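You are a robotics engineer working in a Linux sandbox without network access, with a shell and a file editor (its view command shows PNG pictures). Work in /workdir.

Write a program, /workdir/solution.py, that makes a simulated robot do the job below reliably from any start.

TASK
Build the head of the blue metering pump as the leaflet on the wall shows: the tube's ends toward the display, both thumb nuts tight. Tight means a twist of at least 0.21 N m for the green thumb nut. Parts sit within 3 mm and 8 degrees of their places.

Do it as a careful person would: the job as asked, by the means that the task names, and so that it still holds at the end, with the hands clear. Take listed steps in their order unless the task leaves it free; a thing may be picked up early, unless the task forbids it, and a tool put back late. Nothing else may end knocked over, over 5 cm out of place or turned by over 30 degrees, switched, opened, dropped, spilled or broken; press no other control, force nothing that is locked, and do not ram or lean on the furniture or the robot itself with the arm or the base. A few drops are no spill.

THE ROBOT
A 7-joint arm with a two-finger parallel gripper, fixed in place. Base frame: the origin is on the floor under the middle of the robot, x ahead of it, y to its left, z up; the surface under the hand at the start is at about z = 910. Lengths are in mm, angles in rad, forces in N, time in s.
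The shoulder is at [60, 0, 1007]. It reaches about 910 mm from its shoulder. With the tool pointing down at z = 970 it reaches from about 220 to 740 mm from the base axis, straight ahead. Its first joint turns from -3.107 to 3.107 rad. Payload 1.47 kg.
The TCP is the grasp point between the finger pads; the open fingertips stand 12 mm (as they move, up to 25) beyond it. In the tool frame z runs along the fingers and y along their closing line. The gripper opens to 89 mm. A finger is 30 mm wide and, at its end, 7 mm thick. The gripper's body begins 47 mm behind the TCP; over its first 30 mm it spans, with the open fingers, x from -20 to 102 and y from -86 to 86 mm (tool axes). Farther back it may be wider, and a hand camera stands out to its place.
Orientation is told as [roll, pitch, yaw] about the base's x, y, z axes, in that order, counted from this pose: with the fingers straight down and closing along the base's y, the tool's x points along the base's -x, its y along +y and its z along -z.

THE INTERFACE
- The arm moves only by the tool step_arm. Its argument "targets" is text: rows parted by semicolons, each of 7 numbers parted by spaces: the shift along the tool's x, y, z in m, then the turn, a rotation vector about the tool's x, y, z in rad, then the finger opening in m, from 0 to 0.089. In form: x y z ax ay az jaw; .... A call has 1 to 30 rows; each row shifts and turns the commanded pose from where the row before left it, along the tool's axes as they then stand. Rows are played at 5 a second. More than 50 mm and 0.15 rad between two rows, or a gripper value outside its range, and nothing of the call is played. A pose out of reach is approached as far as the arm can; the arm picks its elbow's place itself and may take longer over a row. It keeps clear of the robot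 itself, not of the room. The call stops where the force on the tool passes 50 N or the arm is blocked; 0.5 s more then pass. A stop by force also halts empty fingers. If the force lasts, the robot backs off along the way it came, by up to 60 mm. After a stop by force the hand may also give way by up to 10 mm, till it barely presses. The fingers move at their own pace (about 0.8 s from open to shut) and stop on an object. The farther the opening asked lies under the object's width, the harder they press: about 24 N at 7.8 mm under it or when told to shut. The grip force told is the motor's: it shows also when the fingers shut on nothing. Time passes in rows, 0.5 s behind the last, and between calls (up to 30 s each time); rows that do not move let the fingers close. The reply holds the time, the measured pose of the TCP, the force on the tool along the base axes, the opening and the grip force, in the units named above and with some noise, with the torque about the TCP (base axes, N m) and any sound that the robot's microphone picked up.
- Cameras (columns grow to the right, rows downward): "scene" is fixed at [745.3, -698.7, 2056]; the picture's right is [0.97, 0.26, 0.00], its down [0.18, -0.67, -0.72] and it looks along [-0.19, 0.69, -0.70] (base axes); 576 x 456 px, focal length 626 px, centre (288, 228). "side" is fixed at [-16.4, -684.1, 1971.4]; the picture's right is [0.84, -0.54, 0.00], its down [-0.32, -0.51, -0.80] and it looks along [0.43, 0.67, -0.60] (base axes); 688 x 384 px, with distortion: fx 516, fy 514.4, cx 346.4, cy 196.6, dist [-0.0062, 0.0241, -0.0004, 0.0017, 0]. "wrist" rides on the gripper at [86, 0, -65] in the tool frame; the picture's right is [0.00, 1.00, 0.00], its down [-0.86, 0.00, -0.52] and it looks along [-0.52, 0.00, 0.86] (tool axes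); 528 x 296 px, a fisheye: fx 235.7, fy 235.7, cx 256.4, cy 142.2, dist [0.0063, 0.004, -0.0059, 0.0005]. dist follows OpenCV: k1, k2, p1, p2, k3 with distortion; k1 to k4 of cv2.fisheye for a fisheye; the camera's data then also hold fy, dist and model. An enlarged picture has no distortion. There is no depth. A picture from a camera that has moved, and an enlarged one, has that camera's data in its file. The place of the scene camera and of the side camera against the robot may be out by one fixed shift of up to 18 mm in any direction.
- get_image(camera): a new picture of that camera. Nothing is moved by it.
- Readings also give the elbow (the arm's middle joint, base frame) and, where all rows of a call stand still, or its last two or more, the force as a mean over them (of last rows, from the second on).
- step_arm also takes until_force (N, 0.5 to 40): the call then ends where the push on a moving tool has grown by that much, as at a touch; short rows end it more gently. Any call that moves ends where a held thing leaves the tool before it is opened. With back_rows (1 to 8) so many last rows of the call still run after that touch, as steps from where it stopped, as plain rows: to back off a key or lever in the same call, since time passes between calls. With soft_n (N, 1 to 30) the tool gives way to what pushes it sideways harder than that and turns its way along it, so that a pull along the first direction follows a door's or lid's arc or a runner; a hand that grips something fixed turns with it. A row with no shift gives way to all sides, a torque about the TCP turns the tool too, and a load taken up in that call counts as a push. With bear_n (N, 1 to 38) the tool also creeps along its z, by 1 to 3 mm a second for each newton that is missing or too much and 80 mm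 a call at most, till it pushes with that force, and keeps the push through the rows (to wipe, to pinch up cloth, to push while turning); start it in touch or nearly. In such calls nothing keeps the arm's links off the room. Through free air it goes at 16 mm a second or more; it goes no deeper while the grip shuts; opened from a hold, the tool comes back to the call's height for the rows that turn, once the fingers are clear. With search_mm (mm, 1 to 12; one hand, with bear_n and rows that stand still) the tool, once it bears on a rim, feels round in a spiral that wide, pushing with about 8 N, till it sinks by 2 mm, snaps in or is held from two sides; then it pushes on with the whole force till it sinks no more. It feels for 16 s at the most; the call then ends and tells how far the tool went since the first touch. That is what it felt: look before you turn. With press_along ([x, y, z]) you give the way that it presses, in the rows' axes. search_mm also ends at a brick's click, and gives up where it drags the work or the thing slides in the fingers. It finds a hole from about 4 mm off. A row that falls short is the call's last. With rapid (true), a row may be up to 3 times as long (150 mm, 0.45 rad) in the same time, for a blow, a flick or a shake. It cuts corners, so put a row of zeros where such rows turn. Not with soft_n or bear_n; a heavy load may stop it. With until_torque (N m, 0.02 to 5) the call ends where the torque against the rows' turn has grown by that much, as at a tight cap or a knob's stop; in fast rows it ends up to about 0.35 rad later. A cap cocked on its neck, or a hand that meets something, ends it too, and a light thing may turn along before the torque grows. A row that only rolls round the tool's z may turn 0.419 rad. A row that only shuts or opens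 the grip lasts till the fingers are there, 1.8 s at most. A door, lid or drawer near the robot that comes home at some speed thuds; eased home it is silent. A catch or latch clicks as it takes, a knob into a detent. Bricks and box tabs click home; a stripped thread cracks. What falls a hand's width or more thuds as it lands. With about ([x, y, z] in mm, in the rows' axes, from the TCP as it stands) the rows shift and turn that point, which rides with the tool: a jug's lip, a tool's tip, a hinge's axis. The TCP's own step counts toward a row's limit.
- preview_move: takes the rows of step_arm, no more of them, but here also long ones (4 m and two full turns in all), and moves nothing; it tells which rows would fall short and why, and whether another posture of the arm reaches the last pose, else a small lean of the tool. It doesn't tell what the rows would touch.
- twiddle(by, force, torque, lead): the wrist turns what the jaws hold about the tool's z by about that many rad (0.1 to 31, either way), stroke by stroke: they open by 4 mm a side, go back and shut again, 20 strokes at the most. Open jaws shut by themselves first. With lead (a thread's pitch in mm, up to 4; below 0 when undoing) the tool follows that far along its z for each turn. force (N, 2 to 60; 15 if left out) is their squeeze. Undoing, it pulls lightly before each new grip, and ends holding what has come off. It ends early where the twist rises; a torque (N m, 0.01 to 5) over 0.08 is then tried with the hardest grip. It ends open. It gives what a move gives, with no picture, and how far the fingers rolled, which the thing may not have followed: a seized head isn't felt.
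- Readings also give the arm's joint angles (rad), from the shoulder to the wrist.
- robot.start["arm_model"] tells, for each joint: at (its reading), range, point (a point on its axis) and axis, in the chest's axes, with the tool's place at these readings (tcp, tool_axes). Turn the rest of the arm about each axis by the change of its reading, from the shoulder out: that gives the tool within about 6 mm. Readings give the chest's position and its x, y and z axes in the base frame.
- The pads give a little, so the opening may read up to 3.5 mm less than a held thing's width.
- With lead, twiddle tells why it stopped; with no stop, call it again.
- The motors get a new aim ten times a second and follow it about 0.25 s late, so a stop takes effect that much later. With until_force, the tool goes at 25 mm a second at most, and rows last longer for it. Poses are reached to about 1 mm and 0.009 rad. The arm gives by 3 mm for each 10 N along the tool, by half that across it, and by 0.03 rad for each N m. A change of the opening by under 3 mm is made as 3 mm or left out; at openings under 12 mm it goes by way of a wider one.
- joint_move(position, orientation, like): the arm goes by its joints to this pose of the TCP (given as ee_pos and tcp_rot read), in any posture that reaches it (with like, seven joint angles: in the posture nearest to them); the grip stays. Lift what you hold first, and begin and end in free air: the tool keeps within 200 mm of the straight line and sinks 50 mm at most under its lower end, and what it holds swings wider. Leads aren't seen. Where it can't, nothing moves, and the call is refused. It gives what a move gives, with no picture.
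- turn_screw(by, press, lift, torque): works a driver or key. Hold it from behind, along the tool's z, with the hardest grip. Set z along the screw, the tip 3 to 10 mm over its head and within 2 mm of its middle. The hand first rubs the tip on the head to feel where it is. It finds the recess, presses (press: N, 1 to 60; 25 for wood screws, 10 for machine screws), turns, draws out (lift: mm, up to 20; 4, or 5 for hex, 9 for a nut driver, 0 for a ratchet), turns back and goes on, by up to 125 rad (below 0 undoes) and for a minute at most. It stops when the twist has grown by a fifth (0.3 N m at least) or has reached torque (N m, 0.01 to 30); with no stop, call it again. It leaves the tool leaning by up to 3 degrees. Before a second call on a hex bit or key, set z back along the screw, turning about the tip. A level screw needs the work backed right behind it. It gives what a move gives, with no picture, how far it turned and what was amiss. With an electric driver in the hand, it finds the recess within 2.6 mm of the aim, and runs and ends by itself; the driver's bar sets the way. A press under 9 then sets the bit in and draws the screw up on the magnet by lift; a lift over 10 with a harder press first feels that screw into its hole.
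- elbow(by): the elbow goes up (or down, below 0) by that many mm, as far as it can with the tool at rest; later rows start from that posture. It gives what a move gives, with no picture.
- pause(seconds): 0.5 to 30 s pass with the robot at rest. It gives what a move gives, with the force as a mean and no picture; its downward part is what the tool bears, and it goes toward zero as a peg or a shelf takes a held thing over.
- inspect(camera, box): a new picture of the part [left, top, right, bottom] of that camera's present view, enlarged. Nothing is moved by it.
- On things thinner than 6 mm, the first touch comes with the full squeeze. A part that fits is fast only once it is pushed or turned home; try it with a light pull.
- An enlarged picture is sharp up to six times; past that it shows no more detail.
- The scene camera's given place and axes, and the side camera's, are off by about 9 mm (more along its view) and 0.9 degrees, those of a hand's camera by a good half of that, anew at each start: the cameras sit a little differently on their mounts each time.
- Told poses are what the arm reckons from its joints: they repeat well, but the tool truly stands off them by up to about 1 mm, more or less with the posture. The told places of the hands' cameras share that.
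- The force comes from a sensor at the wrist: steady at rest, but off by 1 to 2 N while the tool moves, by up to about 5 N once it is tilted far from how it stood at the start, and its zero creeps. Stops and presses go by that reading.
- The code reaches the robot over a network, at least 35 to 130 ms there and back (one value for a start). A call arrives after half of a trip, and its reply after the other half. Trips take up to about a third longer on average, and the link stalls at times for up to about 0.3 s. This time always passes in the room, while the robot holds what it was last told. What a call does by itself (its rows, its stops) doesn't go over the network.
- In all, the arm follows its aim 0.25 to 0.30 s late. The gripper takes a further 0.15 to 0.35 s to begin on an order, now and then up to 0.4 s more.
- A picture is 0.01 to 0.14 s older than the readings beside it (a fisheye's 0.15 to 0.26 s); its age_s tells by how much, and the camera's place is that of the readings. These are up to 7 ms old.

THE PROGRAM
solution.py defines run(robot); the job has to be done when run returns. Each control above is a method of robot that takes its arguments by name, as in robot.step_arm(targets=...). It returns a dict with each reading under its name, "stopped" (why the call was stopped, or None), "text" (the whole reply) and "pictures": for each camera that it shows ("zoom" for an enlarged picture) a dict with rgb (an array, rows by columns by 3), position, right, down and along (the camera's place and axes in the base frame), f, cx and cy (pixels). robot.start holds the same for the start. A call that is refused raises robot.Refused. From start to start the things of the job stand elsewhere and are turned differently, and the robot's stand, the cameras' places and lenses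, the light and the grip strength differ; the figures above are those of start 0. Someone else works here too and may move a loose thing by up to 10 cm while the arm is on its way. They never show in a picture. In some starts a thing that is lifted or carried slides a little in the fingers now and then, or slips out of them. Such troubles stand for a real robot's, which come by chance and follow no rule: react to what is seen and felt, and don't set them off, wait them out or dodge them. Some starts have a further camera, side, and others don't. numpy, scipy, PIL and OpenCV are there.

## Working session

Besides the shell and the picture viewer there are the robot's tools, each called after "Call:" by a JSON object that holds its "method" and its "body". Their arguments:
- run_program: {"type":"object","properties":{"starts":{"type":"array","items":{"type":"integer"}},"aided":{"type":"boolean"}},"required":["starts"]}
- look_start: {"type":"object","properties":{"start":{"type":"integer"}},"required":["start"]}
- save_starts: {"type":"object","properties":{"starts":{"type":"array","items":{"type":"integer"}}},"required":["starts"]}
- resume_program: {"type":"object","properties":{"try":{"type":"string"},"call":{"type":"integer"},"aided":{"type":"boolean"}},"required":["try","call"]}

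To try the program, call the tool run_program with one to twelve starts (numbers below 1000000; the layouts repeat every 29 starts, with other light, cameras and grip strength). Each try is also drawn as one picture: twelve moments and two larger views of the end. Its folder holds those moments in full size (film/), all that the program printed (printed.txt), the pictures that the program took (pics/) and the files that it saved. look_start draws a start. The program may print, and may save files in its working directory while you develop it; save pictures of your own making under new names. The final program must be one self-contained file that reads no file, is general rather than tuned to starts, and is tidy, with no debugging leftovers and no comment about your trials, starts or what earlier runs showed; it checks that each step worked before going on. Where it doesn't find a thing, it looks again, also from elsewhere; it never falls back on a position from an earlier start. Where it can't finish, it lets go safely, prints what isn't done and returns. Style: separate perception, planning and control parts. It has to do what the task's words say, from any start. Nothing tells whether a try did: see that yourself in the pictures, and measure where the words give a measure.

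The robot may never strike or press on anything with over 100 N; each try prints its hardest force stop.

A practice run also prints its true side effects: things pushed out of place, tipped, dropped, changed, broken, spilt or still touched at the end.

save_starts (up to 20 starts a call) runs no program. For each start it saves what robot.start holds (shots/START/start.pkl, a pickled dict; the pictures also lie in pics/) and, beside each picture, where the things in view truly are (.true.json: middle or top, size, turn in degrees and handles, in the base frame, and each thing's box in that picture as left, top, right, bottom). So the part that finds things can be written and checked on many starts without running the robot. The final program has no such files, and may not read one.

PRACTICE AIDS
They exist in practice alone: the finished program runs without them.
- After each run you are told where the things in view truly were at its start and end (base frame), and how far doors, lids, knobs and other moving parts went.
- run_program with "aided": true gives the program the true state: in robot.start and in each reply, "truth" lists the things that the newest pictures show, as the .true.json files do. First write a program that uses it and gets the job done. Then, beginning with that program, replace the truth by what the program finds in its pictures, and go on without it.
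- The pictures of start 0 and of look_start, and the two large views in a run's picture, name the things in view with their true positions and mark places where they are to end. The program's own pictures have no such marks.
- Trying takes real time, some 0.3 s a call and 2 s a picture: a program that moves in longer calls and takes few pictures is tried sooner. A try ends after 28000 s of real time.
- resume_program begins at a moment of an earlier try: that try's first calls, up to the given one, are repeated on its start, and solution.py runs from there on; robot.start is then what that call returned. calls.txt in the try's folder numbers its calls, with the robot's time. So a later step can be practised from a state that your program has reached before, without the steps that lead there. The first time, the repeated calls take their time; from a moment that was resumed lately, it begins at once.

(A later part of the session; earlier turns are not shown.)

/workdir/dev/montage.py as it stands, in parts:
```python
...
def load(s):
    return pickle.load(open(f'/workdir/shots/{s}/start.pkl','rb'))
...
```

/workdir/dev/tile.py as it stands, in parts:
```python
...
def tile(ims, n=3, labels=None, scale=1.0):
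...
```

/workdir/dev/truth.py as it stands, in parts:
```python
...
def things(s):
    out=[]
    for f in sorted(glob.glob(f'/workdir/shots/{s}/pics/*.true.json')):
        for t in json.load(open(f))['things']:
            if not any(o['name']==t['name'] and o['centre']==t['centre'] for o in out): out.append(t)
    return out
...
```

```bash
cd /workdir; cat dev/truth.py; cat dev/tile.py; python3 - <<'E'
import sys; sys.path.insert(0,'dev')
from truth import things
import numpy as np, pickle
for s in range(15):
    T=things(s); st=pickle.load(open(f'shots/{s}/start.pkl','rb'))
    T=T if isinstance(T,list) else list(T.values())
    p=[t for t in T if t['name']=='metering pump'][0]; c=np.array(p['centre'][:2]); y=np.radians(p['yaw']+90)
    R=np.array([[np.cos(y),np.sin(y)],[-np.sin(y),np.cos(y)]])
    out=f"{s} pump {c} yaw {p['yaw']+90:.0f} ee {st['ee_pos']} j7 {st['joint angles'][6]:.1f}|"
    for t in T:
        for k,n in (('rotor','Ro'),('roller','r'),('cassette','Ca'),('pump cover','Co'),('nut','n')):
            if k in t['name']:
                q=R@(np.array(t['centre'][:2])-c); out+=f" {n}({q[0]:.0f},{q[1]:.0f}"+(f",{t['yaw']-p['yaw']-90:.0f}°,r{np.hypot(t['centre'][0]-60,t['centre'][1]):.0f}" if n in('Ca','Co') else '')+")"
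    print(out)
E
```

```text
import json, glob, numpy as np
def things(s):
    out=[]
    for f in sorted(glob.glob(f'/workdir/shots/{s}/pics/*.true.json')):
        for t in json.load(open(f))['things']:
            if not any(o['name']==t['name'] and o['centre']==t['centre'] for o in out): out.append(t)
    return out
if __name__=='__main__':
    import sys
    for s in map(int,sys.argv[1:]):
        T=things(s)
        print(s, '; '.join(f"{t['name'].split()[-1]} {int(t['centre'][0])},{int(t['centre'][1])},{int(t['centre'][2])} y{int(t.get('yaw',999))}" for t in sorted(T,key=lambda t:t['name'])))
import sys, cv2, numpy as np, os
def tile(ims, n=3, labels=None, scale=1.0):
    ims=[cv2.resize(i,None,fx=scale,fy=scale,interpolation=cv2.INTER_AREA) if scale!=1 else i.copy() for i in ims]
    ims=[cv2.cvtColor(i,cv2.COLOR_GRAY2BGR) if i.ndim==2 else i for i in ims]
    W=max(i.shape[1] for i in ims); rows=[]
    for r in range(0,len(ims),n):
        H=max(i.shape[0] for i in ims[r:r+n]); M=np.zeros((H,n*W,3),np.uint8)
        for k,i in enumerate(ims[r:r+n]):
            if labels is not None: cv2.putText(i,str(labels[r+k]),(3,14),0,0.45,(0,255,255),1)
            M[:i.shape[0],k*W:k*W+i.shape[1]]=i
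        rows.append(M)
    return np.vstack(rows)
if __name__=='__main__':
    n=int(sys.argv[1]); sc=float(sys.argv[2]); fs=sys.argv[3:]
    cv2.imwrite('/workdir/dev/m.png', tile([cv2.imread(f) for f in fs], n, [os.path.basename(f)[:-4] for f in fs], sc))Traceback (most recent call last):
  File "<stdin>", line 7, in <module>
IndexError: list index out of range
```

```bash
cd /workdir; cat dev/geo5.py | head -70; ls runs/007_start0/pics | tr '\n' ' ' | cut -c1-1500
```

```text
from vis import *
from tile import tile
def ch(v,w): return v.rgb.astype(np.float32)@np.array(w,np.float32)
m=np.load('m0.npy')[:6]; P='/workdir/runs/004_start0/pics/'
def fit(title,names,par,pose0,mk,reaches=(14,8,4,2,2)):
    vs=[V(loadpic(P+n+'_zoom')) for n in names]; K=list(par); nv=len(vs)
    x=np.r_[[par[k] for k in K],np.tile(pose0,nv)].astype(float); x0=x.copy()
    def mods(x): 
        p=dict(zip(K,x)); return [(v,w,sg,place(E,*x[len(K)+4*i:len(K)+4*i+4])) for i,v in enumerate(vs) for w,sg,E in mk(p)]
    for k,reach in enumerate(reaches):
        obs=[edges(v,ch(v,w),E,m,reach,sg) for v,w,sg,E in mods(x)]
        def res(x):
            po=x[len(K):].reshape(nv,4)
            return np.concatenate([((v.project(E[:,:3],m)-q)*n).sum(1)*(s>1.5) for (v,w,sg,E),(q,n,s) in zip(mods(x),obs)]+[(x-x0)[:len(K)]*(10 if k<2 else .1),(po[:,2]-pose0[2])*1,(po-po.mean(0))[:,:2].ravel()*1])
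        r=least_squares(res,x,loss='cauchy',f_scale=max(.5,reach/5),x_scale='jac'); x=r.x
    print(title,{k:round(v,2) for k,v in zip(K,x.tolist())},x[len(K):],np.median(np.abs(r.fun)))
    out=[]
    for v in vs:
        im=v.rgb[...,::-1].copy()
        for vv,w,sg,E in mods(x):
            if vv is v:
                for u in v.project(E[:,:3],m): cv2.circle(im,tuple(int(round(a*16)) for a in u),10,(255,255,0),-1,cv2.LINE_AA,4)
        out.append(im)
    return out
ims=fit('rotor',['069','077'],dict(R=27,h=8,s=5.4,pr=22,tr=2),[412,350,910,np.radians(43)],lambda p:[([1,0,-1],1,arc([0,0,p['h']],p['R'],60)),([1,0,-1],-1,rect(p['s'],p['s'],p['h'],8))]+[([0,0,1],1,arc([p['pr']*np.cos(a),p['pr']*np.sin(a),28],p['tr'],12)) for a in np.arange(4)*np.pi/2])[:1]
def cas(p):
    o=[arc([0,0,30],p['Ro'],40,.35,np.pi-.35),arc([0,0,30],p['Ri'],40,np.pi,0)]
    for s in (1,-1):
        o.append(arc([s*p['hx'],0,30],p['hr'],16,2*np.pi,0))
        pts=[(p['Ri'],0),(p['Ri'],-p['f']),(p['w'],-p['f']),(p['w'],p['b']),(47,p['b'])]
        for a,b in zip(pts,pts[1:]):
            a,b=(s*a[0],a[1],30),(s*b[0],b[1],30)
            o.append(seg(a,b,8) if s>0 else seg(b,a,8))
    return [([1,0,0],1,np.vstack(o))]
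ims+=fit('cassette',['085','094','086','095'],dict(Ro=47.5,Ri=39.5,hx=53,hr=3.5,f=22,b=12,w=64),[458,492,910,np.radians(81)],cas,(20,10,4,2,2))[:1]
ims+=fit('nut',['121'],dict(R=13.6,hr=3.4),[368,218,910,0],lambda p:[([0,1,0],1,arc([0,0,16],p['R'],60)),([0,1,0],-1,arc([0,0,16],p['hr'],30))])
cv2.imwrite('m.png',tile(ims,3))
000_scene.json 000_scene.png 000_side.json 000_side.png 000_wrist.json 000_wrist.png 025_zoom.json 025_zoom.png 031_zoom.json 031_zoom.png 032_zoom.json 032_zoom.png 039_zoom.json 039_zoom.png 058_zoom.json 058_zoom.png 064_zoom.json 064_zoom.png 089_zoom.json 089_zoom.png 095_zoom.json 095_zoom.png 123_zoom.json 123_zoom.png 129_zoom.json 129_zoom.png 158_zoom.json 158_zoom.png 164_zoom.json 164_zoom.png 165_zoom.json 165_zoom.png 171_zoom.json 171_zoom.png 189_zoom.json 189_zoom.png 197_zoom.json 197_zoom.png 198_zoom.json 198_zoom.png 209_zoom.json 209_zoom.png 223_zoom.json 223_zoom.png 229_zoom.json 229_zoom.png 230_zoom.json 230_zoom.png 242_zoom.json 242_zoom.png 263_zoom.json 263_zoom.png 270_zoom.json 270_zoom.png 271_zoom.json 271_zoom.png 277_zoom.json 277_zoom.png 280_zoom.json 280_zoom.png 283_zoom.json 283_zoom.png 286_zoom.json 286_zoom.png 
```

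```bash
cd /workdir; python3 - <<'E'
import sys; sys.path.insert(0,'dev')
from truth import things
import numpy as np, pickle
for s in range(15):
    T=things(s); st=pickle.load(open(f'shots/{s}/start.pkl','rb'))
    p=[t for t in T if t['name']=='metering pump']
    if not p: print(s,'no pump listed',sorted(set(t['name'] for t in T))); continue
    p=p[0]; c=np.array(p['centre'][:2]); y=np.radians(p['yaw']+90)
    R=np.array([[np.cos(y),np.sin(y)],[-np.sin(y),np.cos(y)]])
    out=f"{s} pump {c} yaw {p['yaw']+90:.0f} ee {st['ee_pos']} j7 {st['joint angles'][6]:.1f}|"
    for t in T:
        for k,n in (('rotor','Ro'),('roller','r'),('cassette','Ca'),('pump cover','Co'),('nut','n')):
            if k in t['name']:
                q=R@(np.array(t['centre'][:2])-c); out+=f" {n}({q[0]:.0f},{q[1]:.0f}"+(f",{t['yaw']-p['yaw']-90:.0f}°,r{np.hypot(t['centre'][0]-60,t['centre'][1]):.0f}" if n in('Ca','Co') else '')+")"
    print(out)
E
cd runs/007_start0/pics; python3 /workdir/dev/tile.py 4 0.62 031_zoom.png 032_zoom.png 064_zoom.png 165_zoom.png 197_zoom.png 198_zoom.png 229_zoom.png 230_zoom.png 242_zoom.png 270_zoom.png 271_zoom.png 286_zoom.png
```

```text
0 no pump listed ['clear pump cover', 'dirty beaker', 'green thumb nut', 'pump roller', 'red tube cassette', 'yellow pump rotor']
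1 pump [350. 449.] yaw 45 ee [62.2, 314.3, 1263.3] j7 -1.6| Ro(-117,171) r(-4,134) r(-88,-95) r(-21,-236) r(-144,-127) Ca(-159,-4,-175°,r379) Co(98,209,-110°,r699) n(-94,-264) n(115,42)
2 pump [244. 555.] yaw 45 ee [345.2, 236.5, 1240.1] j7 -2.4| Ro(-200,132) r(0,-270) r(-111,32) r(-87,-107) r(-214,-116) Ca(-44,208,-189°,r671) Co(103,176,-117°,r763) n(-185,-188) n(-163,-14)
3 no pump listed ['clear pump cover', 'dirty beaker', 'green thumb nut', 'pump roller', 'red tube cassette', 'yellow pump rotor']
4 pump [465. 220.] yaw 0 ee [304.6, 101.4, 1229.2] j7 -2.3| Ro(-156,76) r(-176,160) r(-86,-119) r(30,-229) r(-99,-55) Ca(-67,222,94°,r556) Co(105,191,-79°,r655) n(119,46) n(-101,-270)
5 pump [515. 270.] yaw 0 ee [410.5, 37.3, 1211.6] j7 -2.6| Ro(-192,192) r(-121,85) r(-98,-217) r(-124,-9) r(-181,-45) Ca(-47,198,33°,r621) Co(96,174,-96°,r708) n(-147,-147) n(16,-147)
6 pump [515. 170.] yaw 0 ee [390.5, -35.1, 1255.5] j7 2.3| Ro(-220,101) r(-162,35) r(-51,-160) r(-139,77) r(-183,-85) Ca(-21,225,-115°,r587) Co(126,94,-92°,r638) n(122,-131) n(-96,-72)
7 pump [515. 270.] yaw 0 ee [247.7, 297.7, 1261.9] j7 -2.1| Ro(-178,151) r(34,-188) r(-165,-157) r(-42,-133) r(-182,-118) Ca(-39,191,-96°,r621) Co(89,168,-77°,r698) n(-113,11) n(135,-53)
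8 pump [515. 170.] yaw 0 ee [304.9, 245.8, 1261.8] j7 -2.4| Ro(-182,79) r(-185,-34) r(-55,-118) r(-164,8) r(33,-152) Ca(-42,257,10°,r594) Co(99,184,-108°,r657) n(96,-178) n(-123,-54)
9 pump [515. 120.] yaw 0 ee [376.2, 107.4, 1230.2] j7 -2.4| Ro(-213,190) r(-133,-216) r(-201,-114) r(-112,72) r(-158,-53) Ca(-53,192,-149°,r509) Co(79,226,-93°,r636) n(-147,-275) n(-181,-168)
10 pump [465. 170.] yaw 0 ee [286.9, 144.4, 1206.9] j7 -2.4| Ro(-229,202) r(20,-112) r(-124,-82) r(-96,-212) r(-174,-73) Ca(-93,189,22°,r476) Co(58,213,-90°,r601) n(122,-32) n(-173,19)
11 pump [515. 220.] yaw 0 ee [374.4, 270.9, 1214.9] j7 -2.4| Ro(-197,113) r(-152,-126) r(-121,-75) r(-61,-118) r(-35,-238) Ca(-52,169,83°,r560) Co(96,216,-94°,r703) n(-10,-120) n(-106,-223)
12 pump [515. 120.] yaw 0 ee [403.8, 226.3, 1210.1] j7 -2.6| Ro(-155,68) r(-57,118) r(-9,-181) r(-78,-127) r(-155,-66) Ca(-23,246,77°,r566) Co(97,189,-82°,r633) n(177,50) n(138,-56)
13 pump [465. 220.] yaw 0 ee [311.0, 77.7, 1271.8] j7 -2.4| Ro(-188,-111) r(-61,-144) r(-114,62) r(-197,20) r(-94,-238) Ca(-140,226,-3°,r519) Co(92,213,-82°,r659) n(145,75) n(-147,-250)
14 no pump listed ['clear pump cover', 'dirty beaker', 'green thumb nut', 'pump roller', 'red tube cassette', 'yellow pump rotor']
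```

View /workdir/dev/m.png

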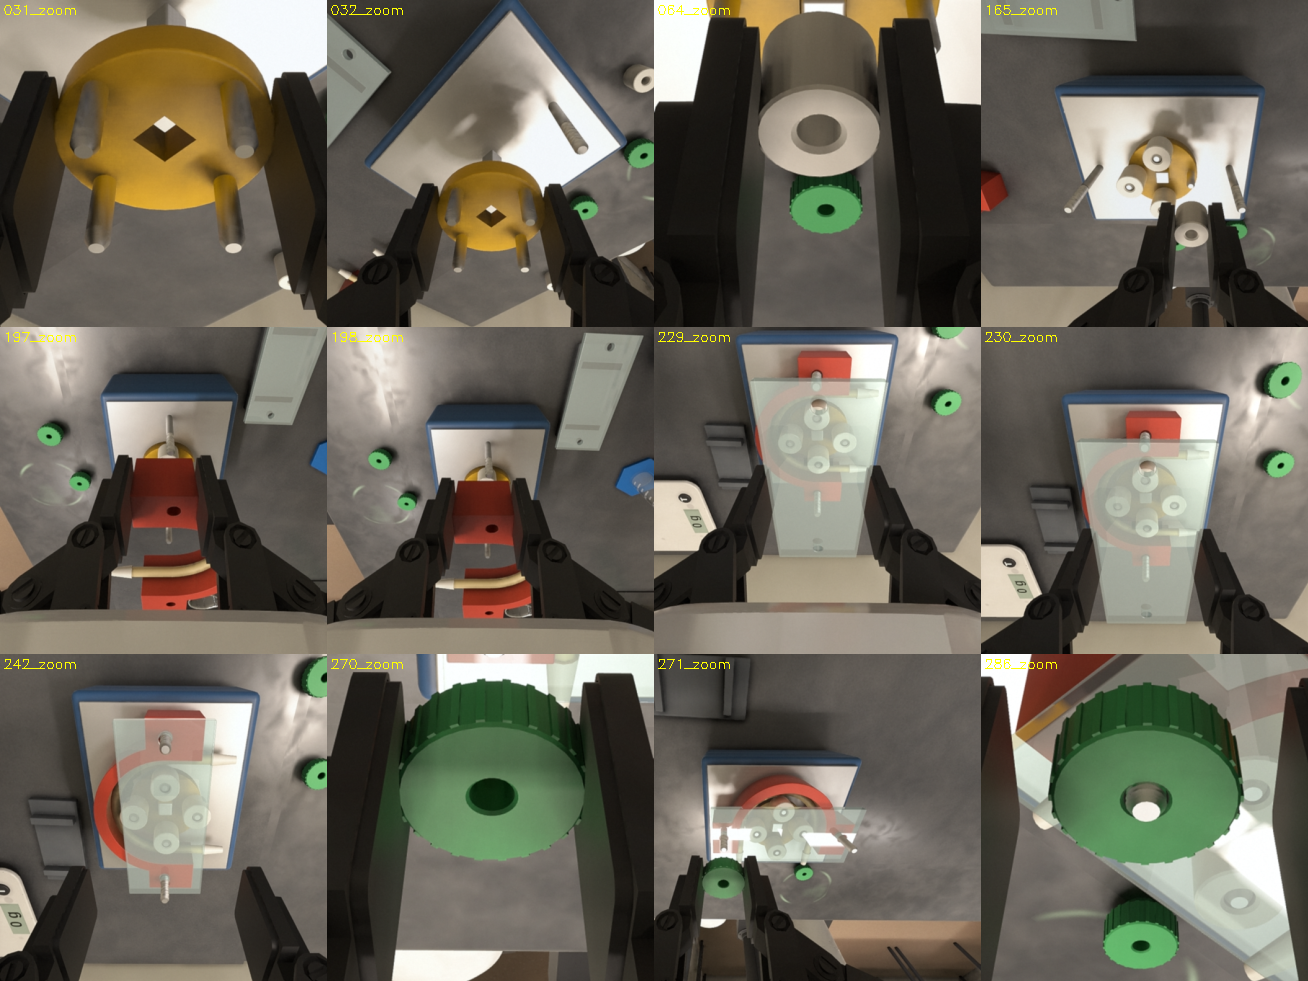

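```bash
mkdir -p /workdir/src; cd /workdir/src
cat > 00_head.py <<'E'
"""Builds the head of the metering pump: rotor, four rollers, cassette, cover, two thumb nuts.

Lengths are in mm, angles in rad. Poses are 4 x 4 matrices in the base frame. The hand frame is
the tool frame turned over: z runs up the wrist, y along the closing line, the camera sits at -x.
"""
import re
from dataclasses import dataclass, field
from itertools import product

import cv2
import numpy as np
from scipy import ndimage
from scipy.spatial import cKDTree
from scipy.spatial.transform import Rotation

PI = np.pi


class Setback(Exception):
    """A step did not work; looking again and repeating it may help."""


class Halt(Exception):
    """The job cannot be finished."""


E
cat > 10_geometry.py <<'E'
# ==================================================================================================
# Geometry
# ==================================================================================================

def frame(position=(0, 0, 0), yaw=0.0, lean=0.0):
    """The pose that is turned by yaw about z and then leant about its own y."""
    pose = np.eye(4)
    pose[:3, :3] = Rotation.from_euler("ZY", [yaw, lean]).as_matrix()
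    pose[:3, 3] = position
    return pose


def nudge(change):
    """The pose given by a shift and a rotation vector."""
    pose = frame(change[:3])
    pose[:3, :3] = Rotation.from_rotvec(change[3:6]).as_matrix()
    return pose


def yaw_of(pose):
    return np.arctan2(-pose[0, 1], pose[1, 1])


def lean_of(pose):
    return np.arctan2(-pose[2, 0], pose[2, 2])


def raised(pose, height):
    return frame((0, 0, height)) @ pose


def apply(pose, points):
    return np.asarray(points) @ pose[:3, :3].T + pose[:3, 3]


def inverse(pose):
    return np.linalg.inv(pose)


def wrap(angle, period=2 * PI):
    return (angle + period / 2) % period - period / 2


def gap(a, b):
    """Level distance between two poses."""
    return np.linalg.norm(a[:2, 3] - b[:2, 3])


def box_distance(points, boxes):
    """Distance from each point to the nearest box (lower corner, upper corner); < 0 inside."""
    nearest = np.full(len(points), np.inf)
    for low, high in boxes:
        out = np.maximum(low - points, points - high)
        distance = np.linalg.norm(np.maximum(out, 0), axis=1) + np.minimum(out.max(axis=1), 0)
        nearest = np.minimum(nearest, distance)
    return nearest


def screened(eye, points, boxes):
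    """Which points are hidden from the eye by one of the boxes."""
    hidden = np.zeros(len(points), bool)
    sight = points - eye + 1e-9
    for low, high in boxes:
        a, b = (low - eye) / sight, (high - eye) / sight
        enter, leave = np.minimum(a, b).max(axis=1), np.maximum(a, b).min(axis=1)
        hidden |= (enter < leave) & (enter < 1) & (leave > 0)
    return hidden


E
cat > 20_robot_model.py <<'E'
# ==================================================================================================
# The robot's build
# ==================================================================================================

TOOL_IN_HAND = np.diag([-1.0, 1.0, -1.0, 1.0])
SHOULDER = np.array([60.0, 0.0, 1007.0])
ARM_SPAN = 642.0            # shoulder to wrist centre, with the elbow not quite straight
WRIST_LENGTH, WRIST_OFFSET = 246.8, 76.0
FULL_OPENING = 89.0
CAMERA_DOWN = 0.543         # the lean at which the wrist camera looks straight down


def finger_reach(opening):
    """How far the fingertips stand beyond the TCP."""
    return np.interp(opening, [19, 28, 40, 56, 70, 89], [25.3, 25.2, 24.3, 22, 19, 12.5])


def finger_boxes(opening):
    half, tip = opening / 2, -finger_reach(opening)
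    boxes = []
    for depth, outer, low, high in ((16, half + 8, tip, tip + 11),
                                    (16, half + 16, tip + 11, tip + 42),
                                    (18, half + 37, tip + 42, tip + 62),
                                    (18, 57 + 0.36 * opening, tip + 62, 75)):
        boxes += [[(-depth, half, low), (depth, outer, high)],
                  [(-depth, -outer, low), (depth, -half, high)]]
    return np.array(boxes)


def hand_boxes(opening):
    """Fingers, body, motor, camera and wrist, in the hand frame."""
    return np.concatenate([finger_boxes(opening), [[(-38, -52, 44), (38, 52, 150)],
                                                   [(30, -18, 75), (58, 18, 128)],
                                                   [(-112, -16, 47), (-38, 16, 130)],
                                                   [(-50, -50, 150), (50, 50, 290)]]])


def azimuth(position):
    return np.arctan2(position[1] - SHOULDER[1], position[0] - SHOULDER[0])


def outward(position):
    return np.array([np.cos(azimuth(position)), np.sin(azimuth(position)), 0.0])


def headroom(hand):
    """How far this pose of the hand can be raised within the arm's reach; < 0 if out of reach."""
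    up, out = hand[:3, 2], outward(hand[:3, 3])
    across = out - up * (out @ up)
    wrist = hand[:3, 3] + WRIST_LENGTH * up - WRIST_OFFSET * across / np.linalg.norm(across)
    wrist -= SHOULDER
    return np.sqrt(max(ARM_SPAN ** 2 - wrist[:2] @ wrist[:2], 0.0)) - wrist[2]


def winding(hand):
    """The hand's yaw against the arm's plane; the last joint is in mid range where this is 0."""
    return wrap(yaw_of(hand) - azimuth(hand[:3, 3]) - PI)


E
cat > 60_arm.py <<'E'
# ==================================================================================================
# Control
# ==================================================================================================

def numbers(values):
    return " ".join(f"{value:.6f}" for value in values)


class Arm:
    """Moves the hand, works the fingers and takes pictures."""

    def __init__(self, robot):
        self.robot = robot
        self.reading = robot.start
        self.jaw = min(self.width, FULL_OPENING)
        self.aim = self.pose
        self.mount = np.eye(4)

    @property
    def pose(self):
        pose = frame(self.reading["ee_pos"])
        pose[:3, :3] = Rotation.from_euler("xyz", self.reading["tcp_rot"]).as_matrix()
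        return pose

    @property
    def width(self):
        return self.reading["width"]

    @property
    def winding(self):
        """The present winding, with the last joint telling which way round the hand is turned."""
        told = -self.reading["joint angles"][6]
        return told + wrap(winding(self.pose) - told)

    def command(self, control, **arguments):
        """Runs one of the robot's own routines; the next move starts from where that ends."""
        self.reading = getattr(self.robot, control)(**arguments)
        self.aim = self.pose
        return self.reading

    def follow(self, poses, **options):
        """Runs through closely spaced poses; returns why the robot stopped early, if it did.

        The joints stick a little, so the commanded pose is reckoned by averaging the readings.
        """
        for first in range(0, len(poses), 30):
            rows = []
            for pose in poses[first:first + 30]:
                step = TOOL_IN_HAND @ inverse(self.aim) @ pose @ TOOL_IN_HAND
                turn = Rotation.from_matrix(step[:3, :3]).as_rotvec()
                rows.append(numbers([*step[:3, 3] / 1000, *turn, self.jaw / 1000]))
                self.aim = pose
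            self.reading = self.robot.step_arm(targets="; ".join(rows), **options)
            error = inverse(self.aim) @ self.pose
            error = np.r_[error[:3, 3], Rotation.from_matrix(error[:3, :3]).as_rotvec()]
            if self.reading["stopped"] or "short" in self.reading["text"]:
                self.aim = self.pose
                return self.reading["stopped"] or "a row fell short"
        self.aim = self.aim @ nudge(0.35 * error)
        return None

    def move(self, *stations, step=40.0, **options):
        """Goes through the stations in straight lines and comes to rest."""
        poses = trace(self.aim, self.winding, stations, step)
        return self.follow(poses + poses[-1:] * 2, **options)

    def grip(self, opening):
        self.jaw = float(np.clip(opening, 0, FULL_OPENING))
        self.follow([self.aim])

    def picture(self, camera="wrist"):
        picture = self.robot.get_image(camera=camera)["pictures"][camera]
        if camera != "wrist":
            return View(picture)
        return View(picture, self.mount, self.pose, self.width)

    def close_up(self, point, radius):
        """An enlarged wrist picture of the ball of this radius round the point."""
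        lens = View(self.robot.start["pictures"]["wrist"])
        camera = self.pose @ self.camera_in_hand @ self.mount
        local = apply(inverse(camera), [point])
        middle = lens.pixels(local)[0]
        half = np.clip(lens.focal * radius / np.linalg.norm(local), 44, 146)
        size = np.array(lens.rgb.shape[1::-1])
        middle = np.clip(middle, half, size - half)
        box = [int(round(value)) for value in (*(middle - half), *(middle + half))]
        picture = self.robot.inspect(camera="wrist", box=box)["pictures"]["zoom"]
        return View(picture, self.mount, self.pose, self.width)


E
python3 - <<'E'
import pickle
st=pickle.load(open('/workdir/shots/1/start.pkl','rb'))
print(st.keys()); print({k:v for k,v in st['pictures']['wrist'].items() if k!='rgb'})
E
grep -h -i -e short /workdir/runs/00[1-6]*/printed.txt | sort | uniq -c | sort -rn | head -5 | cut -c1-400
```

```text
dict_keys(['stopped', 'text', 'time_s', 'ee_pos', 'tcp_rot', 'ft_force', 'ft_torque', 'width', 'grasp_force', 'joint angles', 'elbow', 'chest position', 'chest axes', 'pictures', 'arm_model'])
{'position': array([ -24.7,  314.4, 1327.6]), 'right': array([-3.0e-04,  1.0e+00,  1.3e-03]), 'down': array([ 8.556e-01, -4.000e-04,  5.177e-01]), 'along': array([ 0.5178,  0.0013, -0.8556]), 'f': 235.7, 'cx': 256.4, 'cy': 142.2, 'fy': 235.7, 'dist': array([ 0.0063,  0.004 , -0.0059,  0.0005]), 'model': 'fisheye', 'age_s': 0.225}
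```

```bash
cd /workdir/src
python3 - <<'E'
s=open('60_arm.py').read()
s=s.replace('''            error = inverse(self.aim) @ self.pose
            error = np.r_[error[:3, 3], Rotation.from_matrix(error[:3, :3]).as_rotvec()]
            if self.reading["stopped"] or "short" in self.reading["text"]:
                self.aim = self.pose
                return self.reading["stopped"] or "a row fell short"
''','''            error = change_of(inverse(self.aim) @ self.pose)
            short = np.linalg.norm(error[:3]) > 6 or np.linalg.norm(error[3:]) > 0.06
            if self.reading["stopped"] or short:
                self.aim = self.pose
                return self.reading["stopped"] or "the arm fell short"
''')
s=s.replace('''                step = TOOL_IN_HAND @ inverse(self.aim) @ pose @ TOOL_IN_HAND
                turn = Rotation.from_matrix(step[:3, :3]).as_rotvec()
                rows.append(numbers([*step[:3, 3] / 1000, *turn, self.jaw / 1000]))
''','''                step = change_of(TOOL_IN_HAND @ inverse(self.aim) @ pose @ TOOL_IN_HAND)
                rows.append(numbers([*step[:3] / 1000, *step[3:], self.jaw / 1000]))
''')
s=s.replace('''        self.mount = np.eye(4)
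''','''        self.mount = np.eye(4)
        self.lens = View(robot.start["pictures"]["wrist"], hand=self.pose)
''')
i=s.index('        lens = View(self.robot.start')
s=s[:i]+'''        local = apply(inverse(self.pose @ self.lens.in_hand @ self.mount), [point])
        half = np.clip(self.lens.focal * radius / np.linalg.norm(local), 44, 146)
        size = np.array(self.lens.rgb.shape[1::-1])
        middle = np.clip(self.lens.pixels(local)[0], half, size - half)
        box = [int(round(value)) for value in (*(middle - half), *(middle + half))]
        picture = self.robot.inspect(camera="wrist", box=box)["pictures"]["zoom"]
        return View(picture, self.mount, self.pose, self.width)


'''
open('60_arm.py','w').write(s)
s=open('10_geometry.py').read()
s=s.replace('''def yaw_of(pose):''','''def change_of(pose):
    return np.r_[pose[:3, 3], Rotation.from_matrix(pose[:3, :3]).as_rotvec()]


def yaw_of(pose):''')
open('10_geometry.py','w').write(s)
E
cat > 40_view.py <<'E'
# ==================================================================================================
# Perception: pictures and outlines
# ==================================================================================================

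class View:
    """A picture with its camera. The mount corrects the pose that the robot tells for it."""

    def __init__(self, picture, mount=np.eye(4), hand=None, opening=FULL_OPENING):
        self.rgb = np.asarray(picture["rgb"], np.float32)
        self.told = frame(picture["position"])
        axes = np.column_stack([picture["right"], picture["down"], picture["along"]])
        self.told[:3, :3] = Rotation.from_matrix(axes).as_matrix()
        self.focal = picture["f"]
        self.centre = np.array([picture["cx"], picture["cy"]]) - 0.5
        self.fisheye = picture["dist"] if picture.get("model") == "fisheye" else None
        self.mount, self.hand, self.opening = mount, hand, opening

    @property
    def pose(self):
        return self.told @ self.mount

    @property
    def eye(self):
        return self.pose[:3, 3]

    @property
    def in_hand(self):
        return inverse(self.hand) @ self.told

    def pixels(self, local):
        """Pixels of points that are given in the camera's own axes."""
        if self.fisheye is None:
            return self.centre + self.focal * local[:, :2] / np.maximum(local[:, 2:], 1e-3)
        across = np.maximum(np.hypot(local[:, 0], local[:, 1]), 1e-9)
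        angle = np.minimum(np.arctan2(across, local[:, 2]), 1.5)
        radius = angle * np.polyval([*self.fisheye[::-1], 1.0], angle ** 2)
        return self.centre + self.focal * local[:, :2] * (radius / across)[:, None]

    def project(self, points):
        return self.pixels(apply(inverse(self.pose), points))

    def sees(self, points):
        """Which points lie in the picture and are not hidden by the hand."""
        pixels = self.project(points)
        seen = ((pixels > 1) & (pixels < np.array(self.rgb.shape[1::-1]) - 2)).all(axis=1)
        if self.hand is not None:
            to_hand = inverse(self.hand)
            boxes = [*finger_boxes(self.opening), np.array([(-42, -52, 42), (38, 52, 150)])]
            seen &= ~screened(apply(to_hand, self.eye), apply(to_hand, points), boxes)
        return seen

    def sample(self, pixels, image=None):
        pixels = pixels.astype(np.float32)
        return cv2.remap(self.rgb if image is None else image, pixels[..., 0], pixels[..., 1],
                         cv2.INTER_LINEAR, borderMode=cv2.BORDER_REPLICATE)

    def from_above(self, grid):
        """The picture laid onto a level grid, and which of the grid's cells it really shows."""
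        points = grid.points.reshape(-1, 3)
        middle = grid.points[grid.size // 2, grid.size // 2]
        shrink = grid.pitch * self.focal / np.linalg.norm(middle - self.eye)
        image = cv2.GaussianBlur(self.rgb, (0, 0), max(0.4 * shrink, 0.1))
        shape = (grid.size, grid.size)
        return (self.sample(self.project(points).reshape(*shape, 2), image),
                self.sees(points).reshape(shape))


class Grid:
    """A level square of cells; rows run along the base's y and columns along its x."""

    def __init__(self, middle, half, pitch):
        self.pitch, self.size = pitch, 2 * int(half / pitch) + 1
        self.corner = np.asarray(middle, float) - [self.size // 2 * pitch] * np.array([1, 1, 0])
        rows, columns = np.indices((self.size, self.size))
        self.points = self.corner + pitch * np.dstack([columns, rows, 0 * rows])

    def place(self, row, column):
        return self.corner + self.pitch * np.array([column, row, 0.0])


E
cat > 50_plan.py <<'E'
# ==================================================================================================
# Planning
# ==================================================================================================

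def trace(start, start_winding, stations, step):
    """Closely spaced poses through the stations, turning the way that the last joint allows."""
    poses, wound = [], start_winding
    for goal in stations:
        swing = wrap(azimuth(goal[:3, 3]) - azimuth(start[:3, 3]))
        shift = goal[:3, 3] - start[:3, 3]
        turn, tip = winding(goal) - wound + swing, lean_of(goal) - lean_of(start)
        count = int(np.ceil(max(np.linalg.norm(shift) / step, np.hypot(turn, tip) / 0.12, 1)))
        for share in np.arange(1, count + 1) / count:
            poses.append(frame(start[:3, 3] + share * shift, yaw_of(start) + share * turn,
                               lean_of(start) + share * tip))
        start, wound = goal, winding(goal)
    return poses


E
cat > /workdir/dev/mod.py <<'E'
import glob,sys,types
def source(extra=()):
    return ''.join(open(f).read() for f in sorted(glob.glob('/workdir/src/[0-9]*.py'))+list(extra))
def load():
    m=types.ModuleType('sol'); sys.modules['sol']=m
    src=source(); open('/tmp/sol.py','w').write(src)
    exec(compile(src,'/tmp/sol.py','exec'),m.__dict__); return m
if __name__=='__main__':
    open('/workdir/solution.py','w').write(source(sys.argv[1:]).rstrip()+'\n')
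E
cat > /workdir/dev/s1.py <<'E'
import pickle,sys
def run(robot):
    sys.stdout=open('log.txt','w',buffering=1)
    arm=Arm(robot)
    T=robot.start['truth']
    pickle.dump(T,open('truth.pkl','wb'))
    # rough pump: largest blue blob
    v=View(robot.start['pictures']['scene']); g=Grid((350,200,960),600,3.)
    im,seen=v.from_above(g); blue=(im[...,2]>1.25*im[...,0]+8)&seen
    blue=cv2.morphologyEx(blue.astype(np.uint8),cv2.MORPH_CLOSE,np.ones((15,15)))
    lab,n=ndimage.label(blue); best=max(range(1,n+1),key=lambda k:cv2.contourArea(cv2.convexHull(np.argwhere(lab==k))))
    c=cv2.minAreaRect(np.argwhere(lab==best))[0]; P=g.place(*c); P[2]=978; print(P)
    out=outward(P); side=np.array([-out[1],out[0],0]); az=azimuth(P)
    views=[]
    arm.grip(20)
    for k,(r,t,lean) in enumerate([(-220,0,.7),(-190,-170,.543),(0,-170,.543),(20,0,.543),(0,150,.543),(-190,150,.543)]):
        p=P+r*out+t*side; p[2]=1200
        h=frame(p,azimuth(p)+PI,lean); print(headroom(h), arm.move(h), arm.pose[:3,3]-p, arm.reading['joint angles'])
        if k==0: arm.command('elbow',by=300); print(arm.reading['joint angles']); arm.move(h)
        views.append((arm.picture(),arm.close_up(P,130)))
    pickle.dump((P,[[dict(v.__dict__,rgb=v.rgb.astype(np.uint8)) for v in vv] for vv in views]),open('views.pkl','wb'))
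E
cd /workdir; python3 dev/mod.py dev/s1.py; python3 -c "import solution"
```

```text
(no output)
```

Call:
{"method": "run_program", "body": {"starts": [2,14], "aided": true}}

```text
start 2: the program ran to its end; ended at 21 s after 21 calls; force stops 0; side effects: none; picture: runs/019_start2/film.png
truly, at the start (base frame, mm): yellow pump rotor middle [9.0, 507.0, 924.0], turned 171.0 degrees; pump roller middle [435.0, 364.0, 919.0], turned -136.0 degrees; pump roller middle [143.0, 499.0, 919.0], turned -78.0 degrees; pump roller middle [258.0, 418.0, 919.0], turned -86.0 degrees; pump roller middle [175.0, 322.0, 919.0], turned 44.0 degrees; red tube cassette middle [66.0, 671.0, 925.0], turned -144.0 degrees; clear pump cover middle [192.0, 752.0, 931.0], turned -72.0 degrees; green thumb nut middle [246.0, 291.0, 918.0], turned -48.0 degrees; green thumb nut middle [139.0, 430.0, 918.0], turned 96.0 degrees; dirty beaker middle [509.0, 382.0, 946.0], turned 15.0 degrees; metering pump middle [244.0, 555.0, 971.0], turned -45.0 degrees
truly, at the end (base frame, mm): yellow pump rotor middle [9.0, 507.0, 924.0], turned 171.0 degrees; pump roller middle [435.0, 364.0, 919.0], turned -136.0 degrees; pump roller middle [143.0, 499.0, 919.0], turned -78.0 degrees; pump roller middle [258.0, 418.0, 919.0], turned -86.0 degrees; pump roller middle [175.0, 322.0, 919.0], turned 44.0 degrees; red tube cassette middle [66.0, 671.0, 925.0], turned -144.0 degrees; clear pump cover middle [192.0, 752.0, 931.0], turned -72.0 degrees; green thumb nut middle [246.0, 291.0, 918.0], turned -48.0 degrees; green thumb nut middle [139.0, 430.0, 918.0], turned 96.0 degrees; metering pump middle [244.0, 555.0, 971.0], turned -45.0 degrees
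truly, parts that move: kitchen scale tare button slides from 0 (shut) to 2 (open) mm: -0 at the start, -0 to -0 on the way, -0 at the end

start 14: the program ran to its end; ended at 23 s after 22 calls; force stops 0; side effects: none; picture: runs/019_start14/film.png
truly, at the start (base frame, mm): yellow pump rotor middle [385.0, 332.0, 924.0], turned -137.0 degrees; pump roller middle [332.0, -20.0, 919.0], turned -141.0 degrees; pump roller middle [368.0, -72.0, 919.0], turned 53.0 degrees; pump roller middle [511.0, -180.0, 919.0], turned -33.0 degrees; pump roller middle [334.0, 33.0, 919.0], turned -11.0 degrees; red tube cassette middle [331.0, 143.0, 925.0], turned 84.0 degrees; clear pump cover middle [597.0, 323.0, 931.0], turned -78.0 degrees; green thumb nut middle [752.0, 8.0, 918.0], turned 87.0 degrees; green thumb nut middle [674.0, -48.0, 918.0], turned -134.0 degrees; dirty beaker middle [580.0, -190.0, 946.0], turned -30.0 degrees
truly, at the end (base frame, mm): yellow pump rotor middle [385.0, 332.0, 924.0], turned -137.0 degrees; pump roller middle [332.0, -20.0, 919.0], turned -141.0 degrees; pump roller middle [368.0, -72.0, 919.0], turned 53.0 degrees; pump roller middle [511.0, -180.0, 919.0], turned -33.0 degrees; pump roller middle [334.0, 33.0, 919.0], turned -11.0 degrees; red tube cassette middle [331.0, 143.0, 925.0], turned 84.0 degrees; clear pump cover middle [597.0, 323.0, 931.0], turned -78.0 degrees; green thumb nut middle [752.0, 8.0, 918.0], turned 87.0 degrees; green thumb nut middle [674.0, -48.0, 918.0], turned -134.0 degrees; metering pump middle [515.0, 120.0, 971.0], turned -90.0 degrees; cover rest middle [597.0, 323.0, 919.0], turned -78.0 degrees
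truly, parts that move: kitchen scale tare button slides from 0 (shut) to 2 (open) mm: -0 at the start, -0 to -0 on the way, -0 at the end
```

```bash
cd /workdir; cat runs/019_start2/log.txt runs/019_start14/log.txt; python3 dev/tile.py 3 0.9 $(ls runs/019_start2/pics/0[0-9][0-9]_wrist.png | tail -6) $(ls runs/019_start14/pics/0[0-9][0-9]_wrist.png | tail -6)
```

```text
[223.57043457 567.84396362 978.        ]
290.4998140473423 None [ 0.52561127 -0.13991541  0.2       ] [0.478, -0.976, 0.414, 2.304, 0.695, 1.148, -0.543]
[0.922, -0.867, 0.211, 2.339, 0.332, 0.976, -0.26]
229.24709035841443 None [-0.33606861  0.28829525  0.6       ] [0.641, -0.527, 0.175, 2.065, 0.147, 1.051, -0.117]
118.51776464274582 None [0.37189181 0.0120718  1.        ] [0.672, 0.105, 0.368, 1.466, -0.056, 1.038, 0.035]
121.953724980353 None [-0.60643874 -0.36251346 -0.7       ] [0.813, 0.089, 0.511, 1.494, -0.063, 1.026, 0.035]
123.03284860662279 None [-0.03131079 -0.16399487 -0.7       ] [0.942, 0.091, 0.639, 1.501, -0.082, 1.025, 0.051]
232.222533499576 None [-0.2392712  -0.18777142  0.1       ] [1.065, -0.599, 0.391, 2.068, 0.353, 1.11, -0.274]
[522.05194092  98.40974426 978.        ]
308.2265777531187 None [-0.07819824 -0.18114554 -0.2       ] [0.569, -1.262, -0.099, 2.461, -0.3, 1.264, 0.288]
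[0.569, -1.262, -0.099, 2.461, -0.3, 1.264, 0.288]
262.1716570744992 None [ 0.46691966 -0.05988057  0.        ] [0.314, -0.93, -0.304, 2.234, -0.459, 1.309, 0.407]
197.45061842173232 None [ 0.13505098 -0.13912492  0.2       ] [0.559, -0.36, -0.548, 1.883, -0.293, 1.033, 0.208]
202.65675227190945 None [-0.01319025  0.32401949 -0.3       ] [0.724, -0.361, -0.405, 1.915, -0.225, 1.026, 0.161]
200.932592887032 None [-0.20516906  0.08088573  0.5       ] [0.846, -0.328, -0.264, 1.902, -0.131, 1.018, 0.094]
264.24411545817 None [ 0.12669962 -0.93986992 -0.2       ] [0.916, -0.902, -0.108, 2.272, -0.155, 1.229, 0.134]
```

View /workdir/dev/m.png

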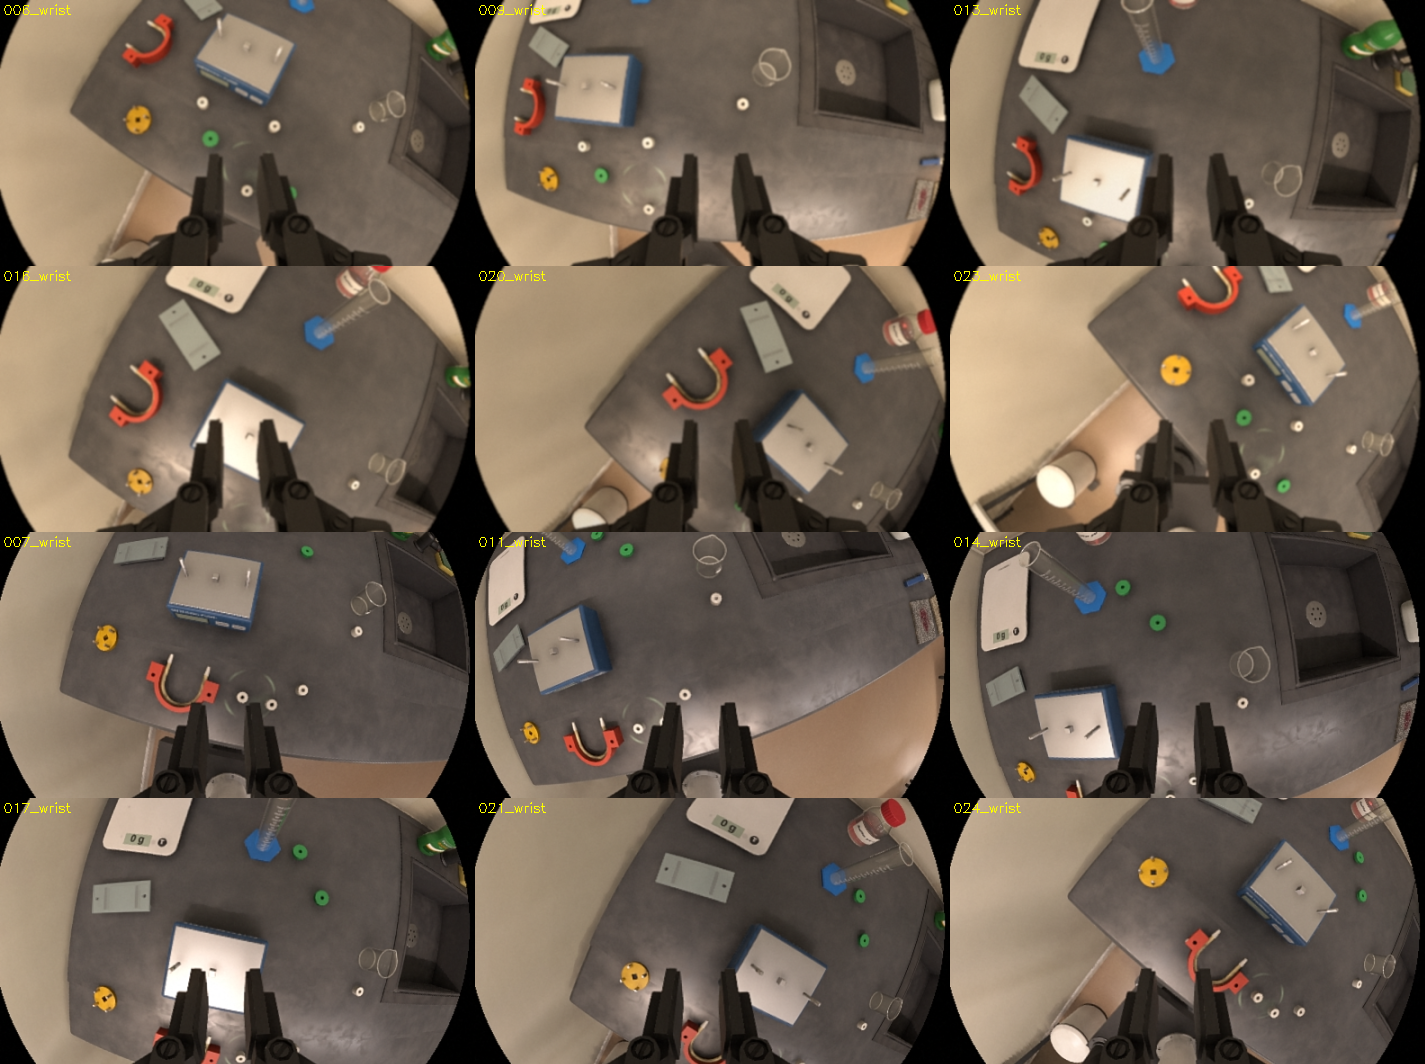

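```bash
cd /workdir/dev; cat > t1.py <<'E'
import mod,pickle,numpy as np,cv2,sys
from tile import tile
S=mod.load()
def views(run):
    P,vv=pickle.load(open(f'/workdir/runs/{run}/views.pkl','rb')); out=[]
    for pair in vv:
        o=[]
        for d in pair:
            v=S.View.__new__(S.View); v.__dict__.update(d); v.rgb=v.rgb.astype(np.float32); o.append(v)
        out.append(o)
    return P,out
def not_bench(v):
    rgb=cv2.GaussianBlur(v.rgb,(0,0),0.6); grey=rgb.mean(2)
    ref=np.median(rgb[40:200,130:400].reshape(-1,3),axis=0)
    n=(rgb+4)/(ref+4); l=n.mean(2); chroma=np.abs(n/l[...,None]-1).max(2)
    smooth=cv2.medianBlur(np.clip(l*60,0,255).astype(np.uint8),15)/60
    return chroma,l,l/np.maximum(smooth,.1)
if __name__=='__main__':
    ims=[]
    for run in ('019_start2','019_start14'):
        P,V=views(run)
        for v,_ in (V[2],V[4]):
            c,l,d=not_bench(v)
            ims+=[np.clip(c*1000,0,255).astype(np.uint8),np.clip(l*90,0,255).astype(np.uint8),np.clip(128+(d-1)*600,0,255).astype(np.uint8)]
    cv2.imwrite('m.png',tile(ims,3,scale=.9))
E
python3 t1.py
```

```text
(no output)
```

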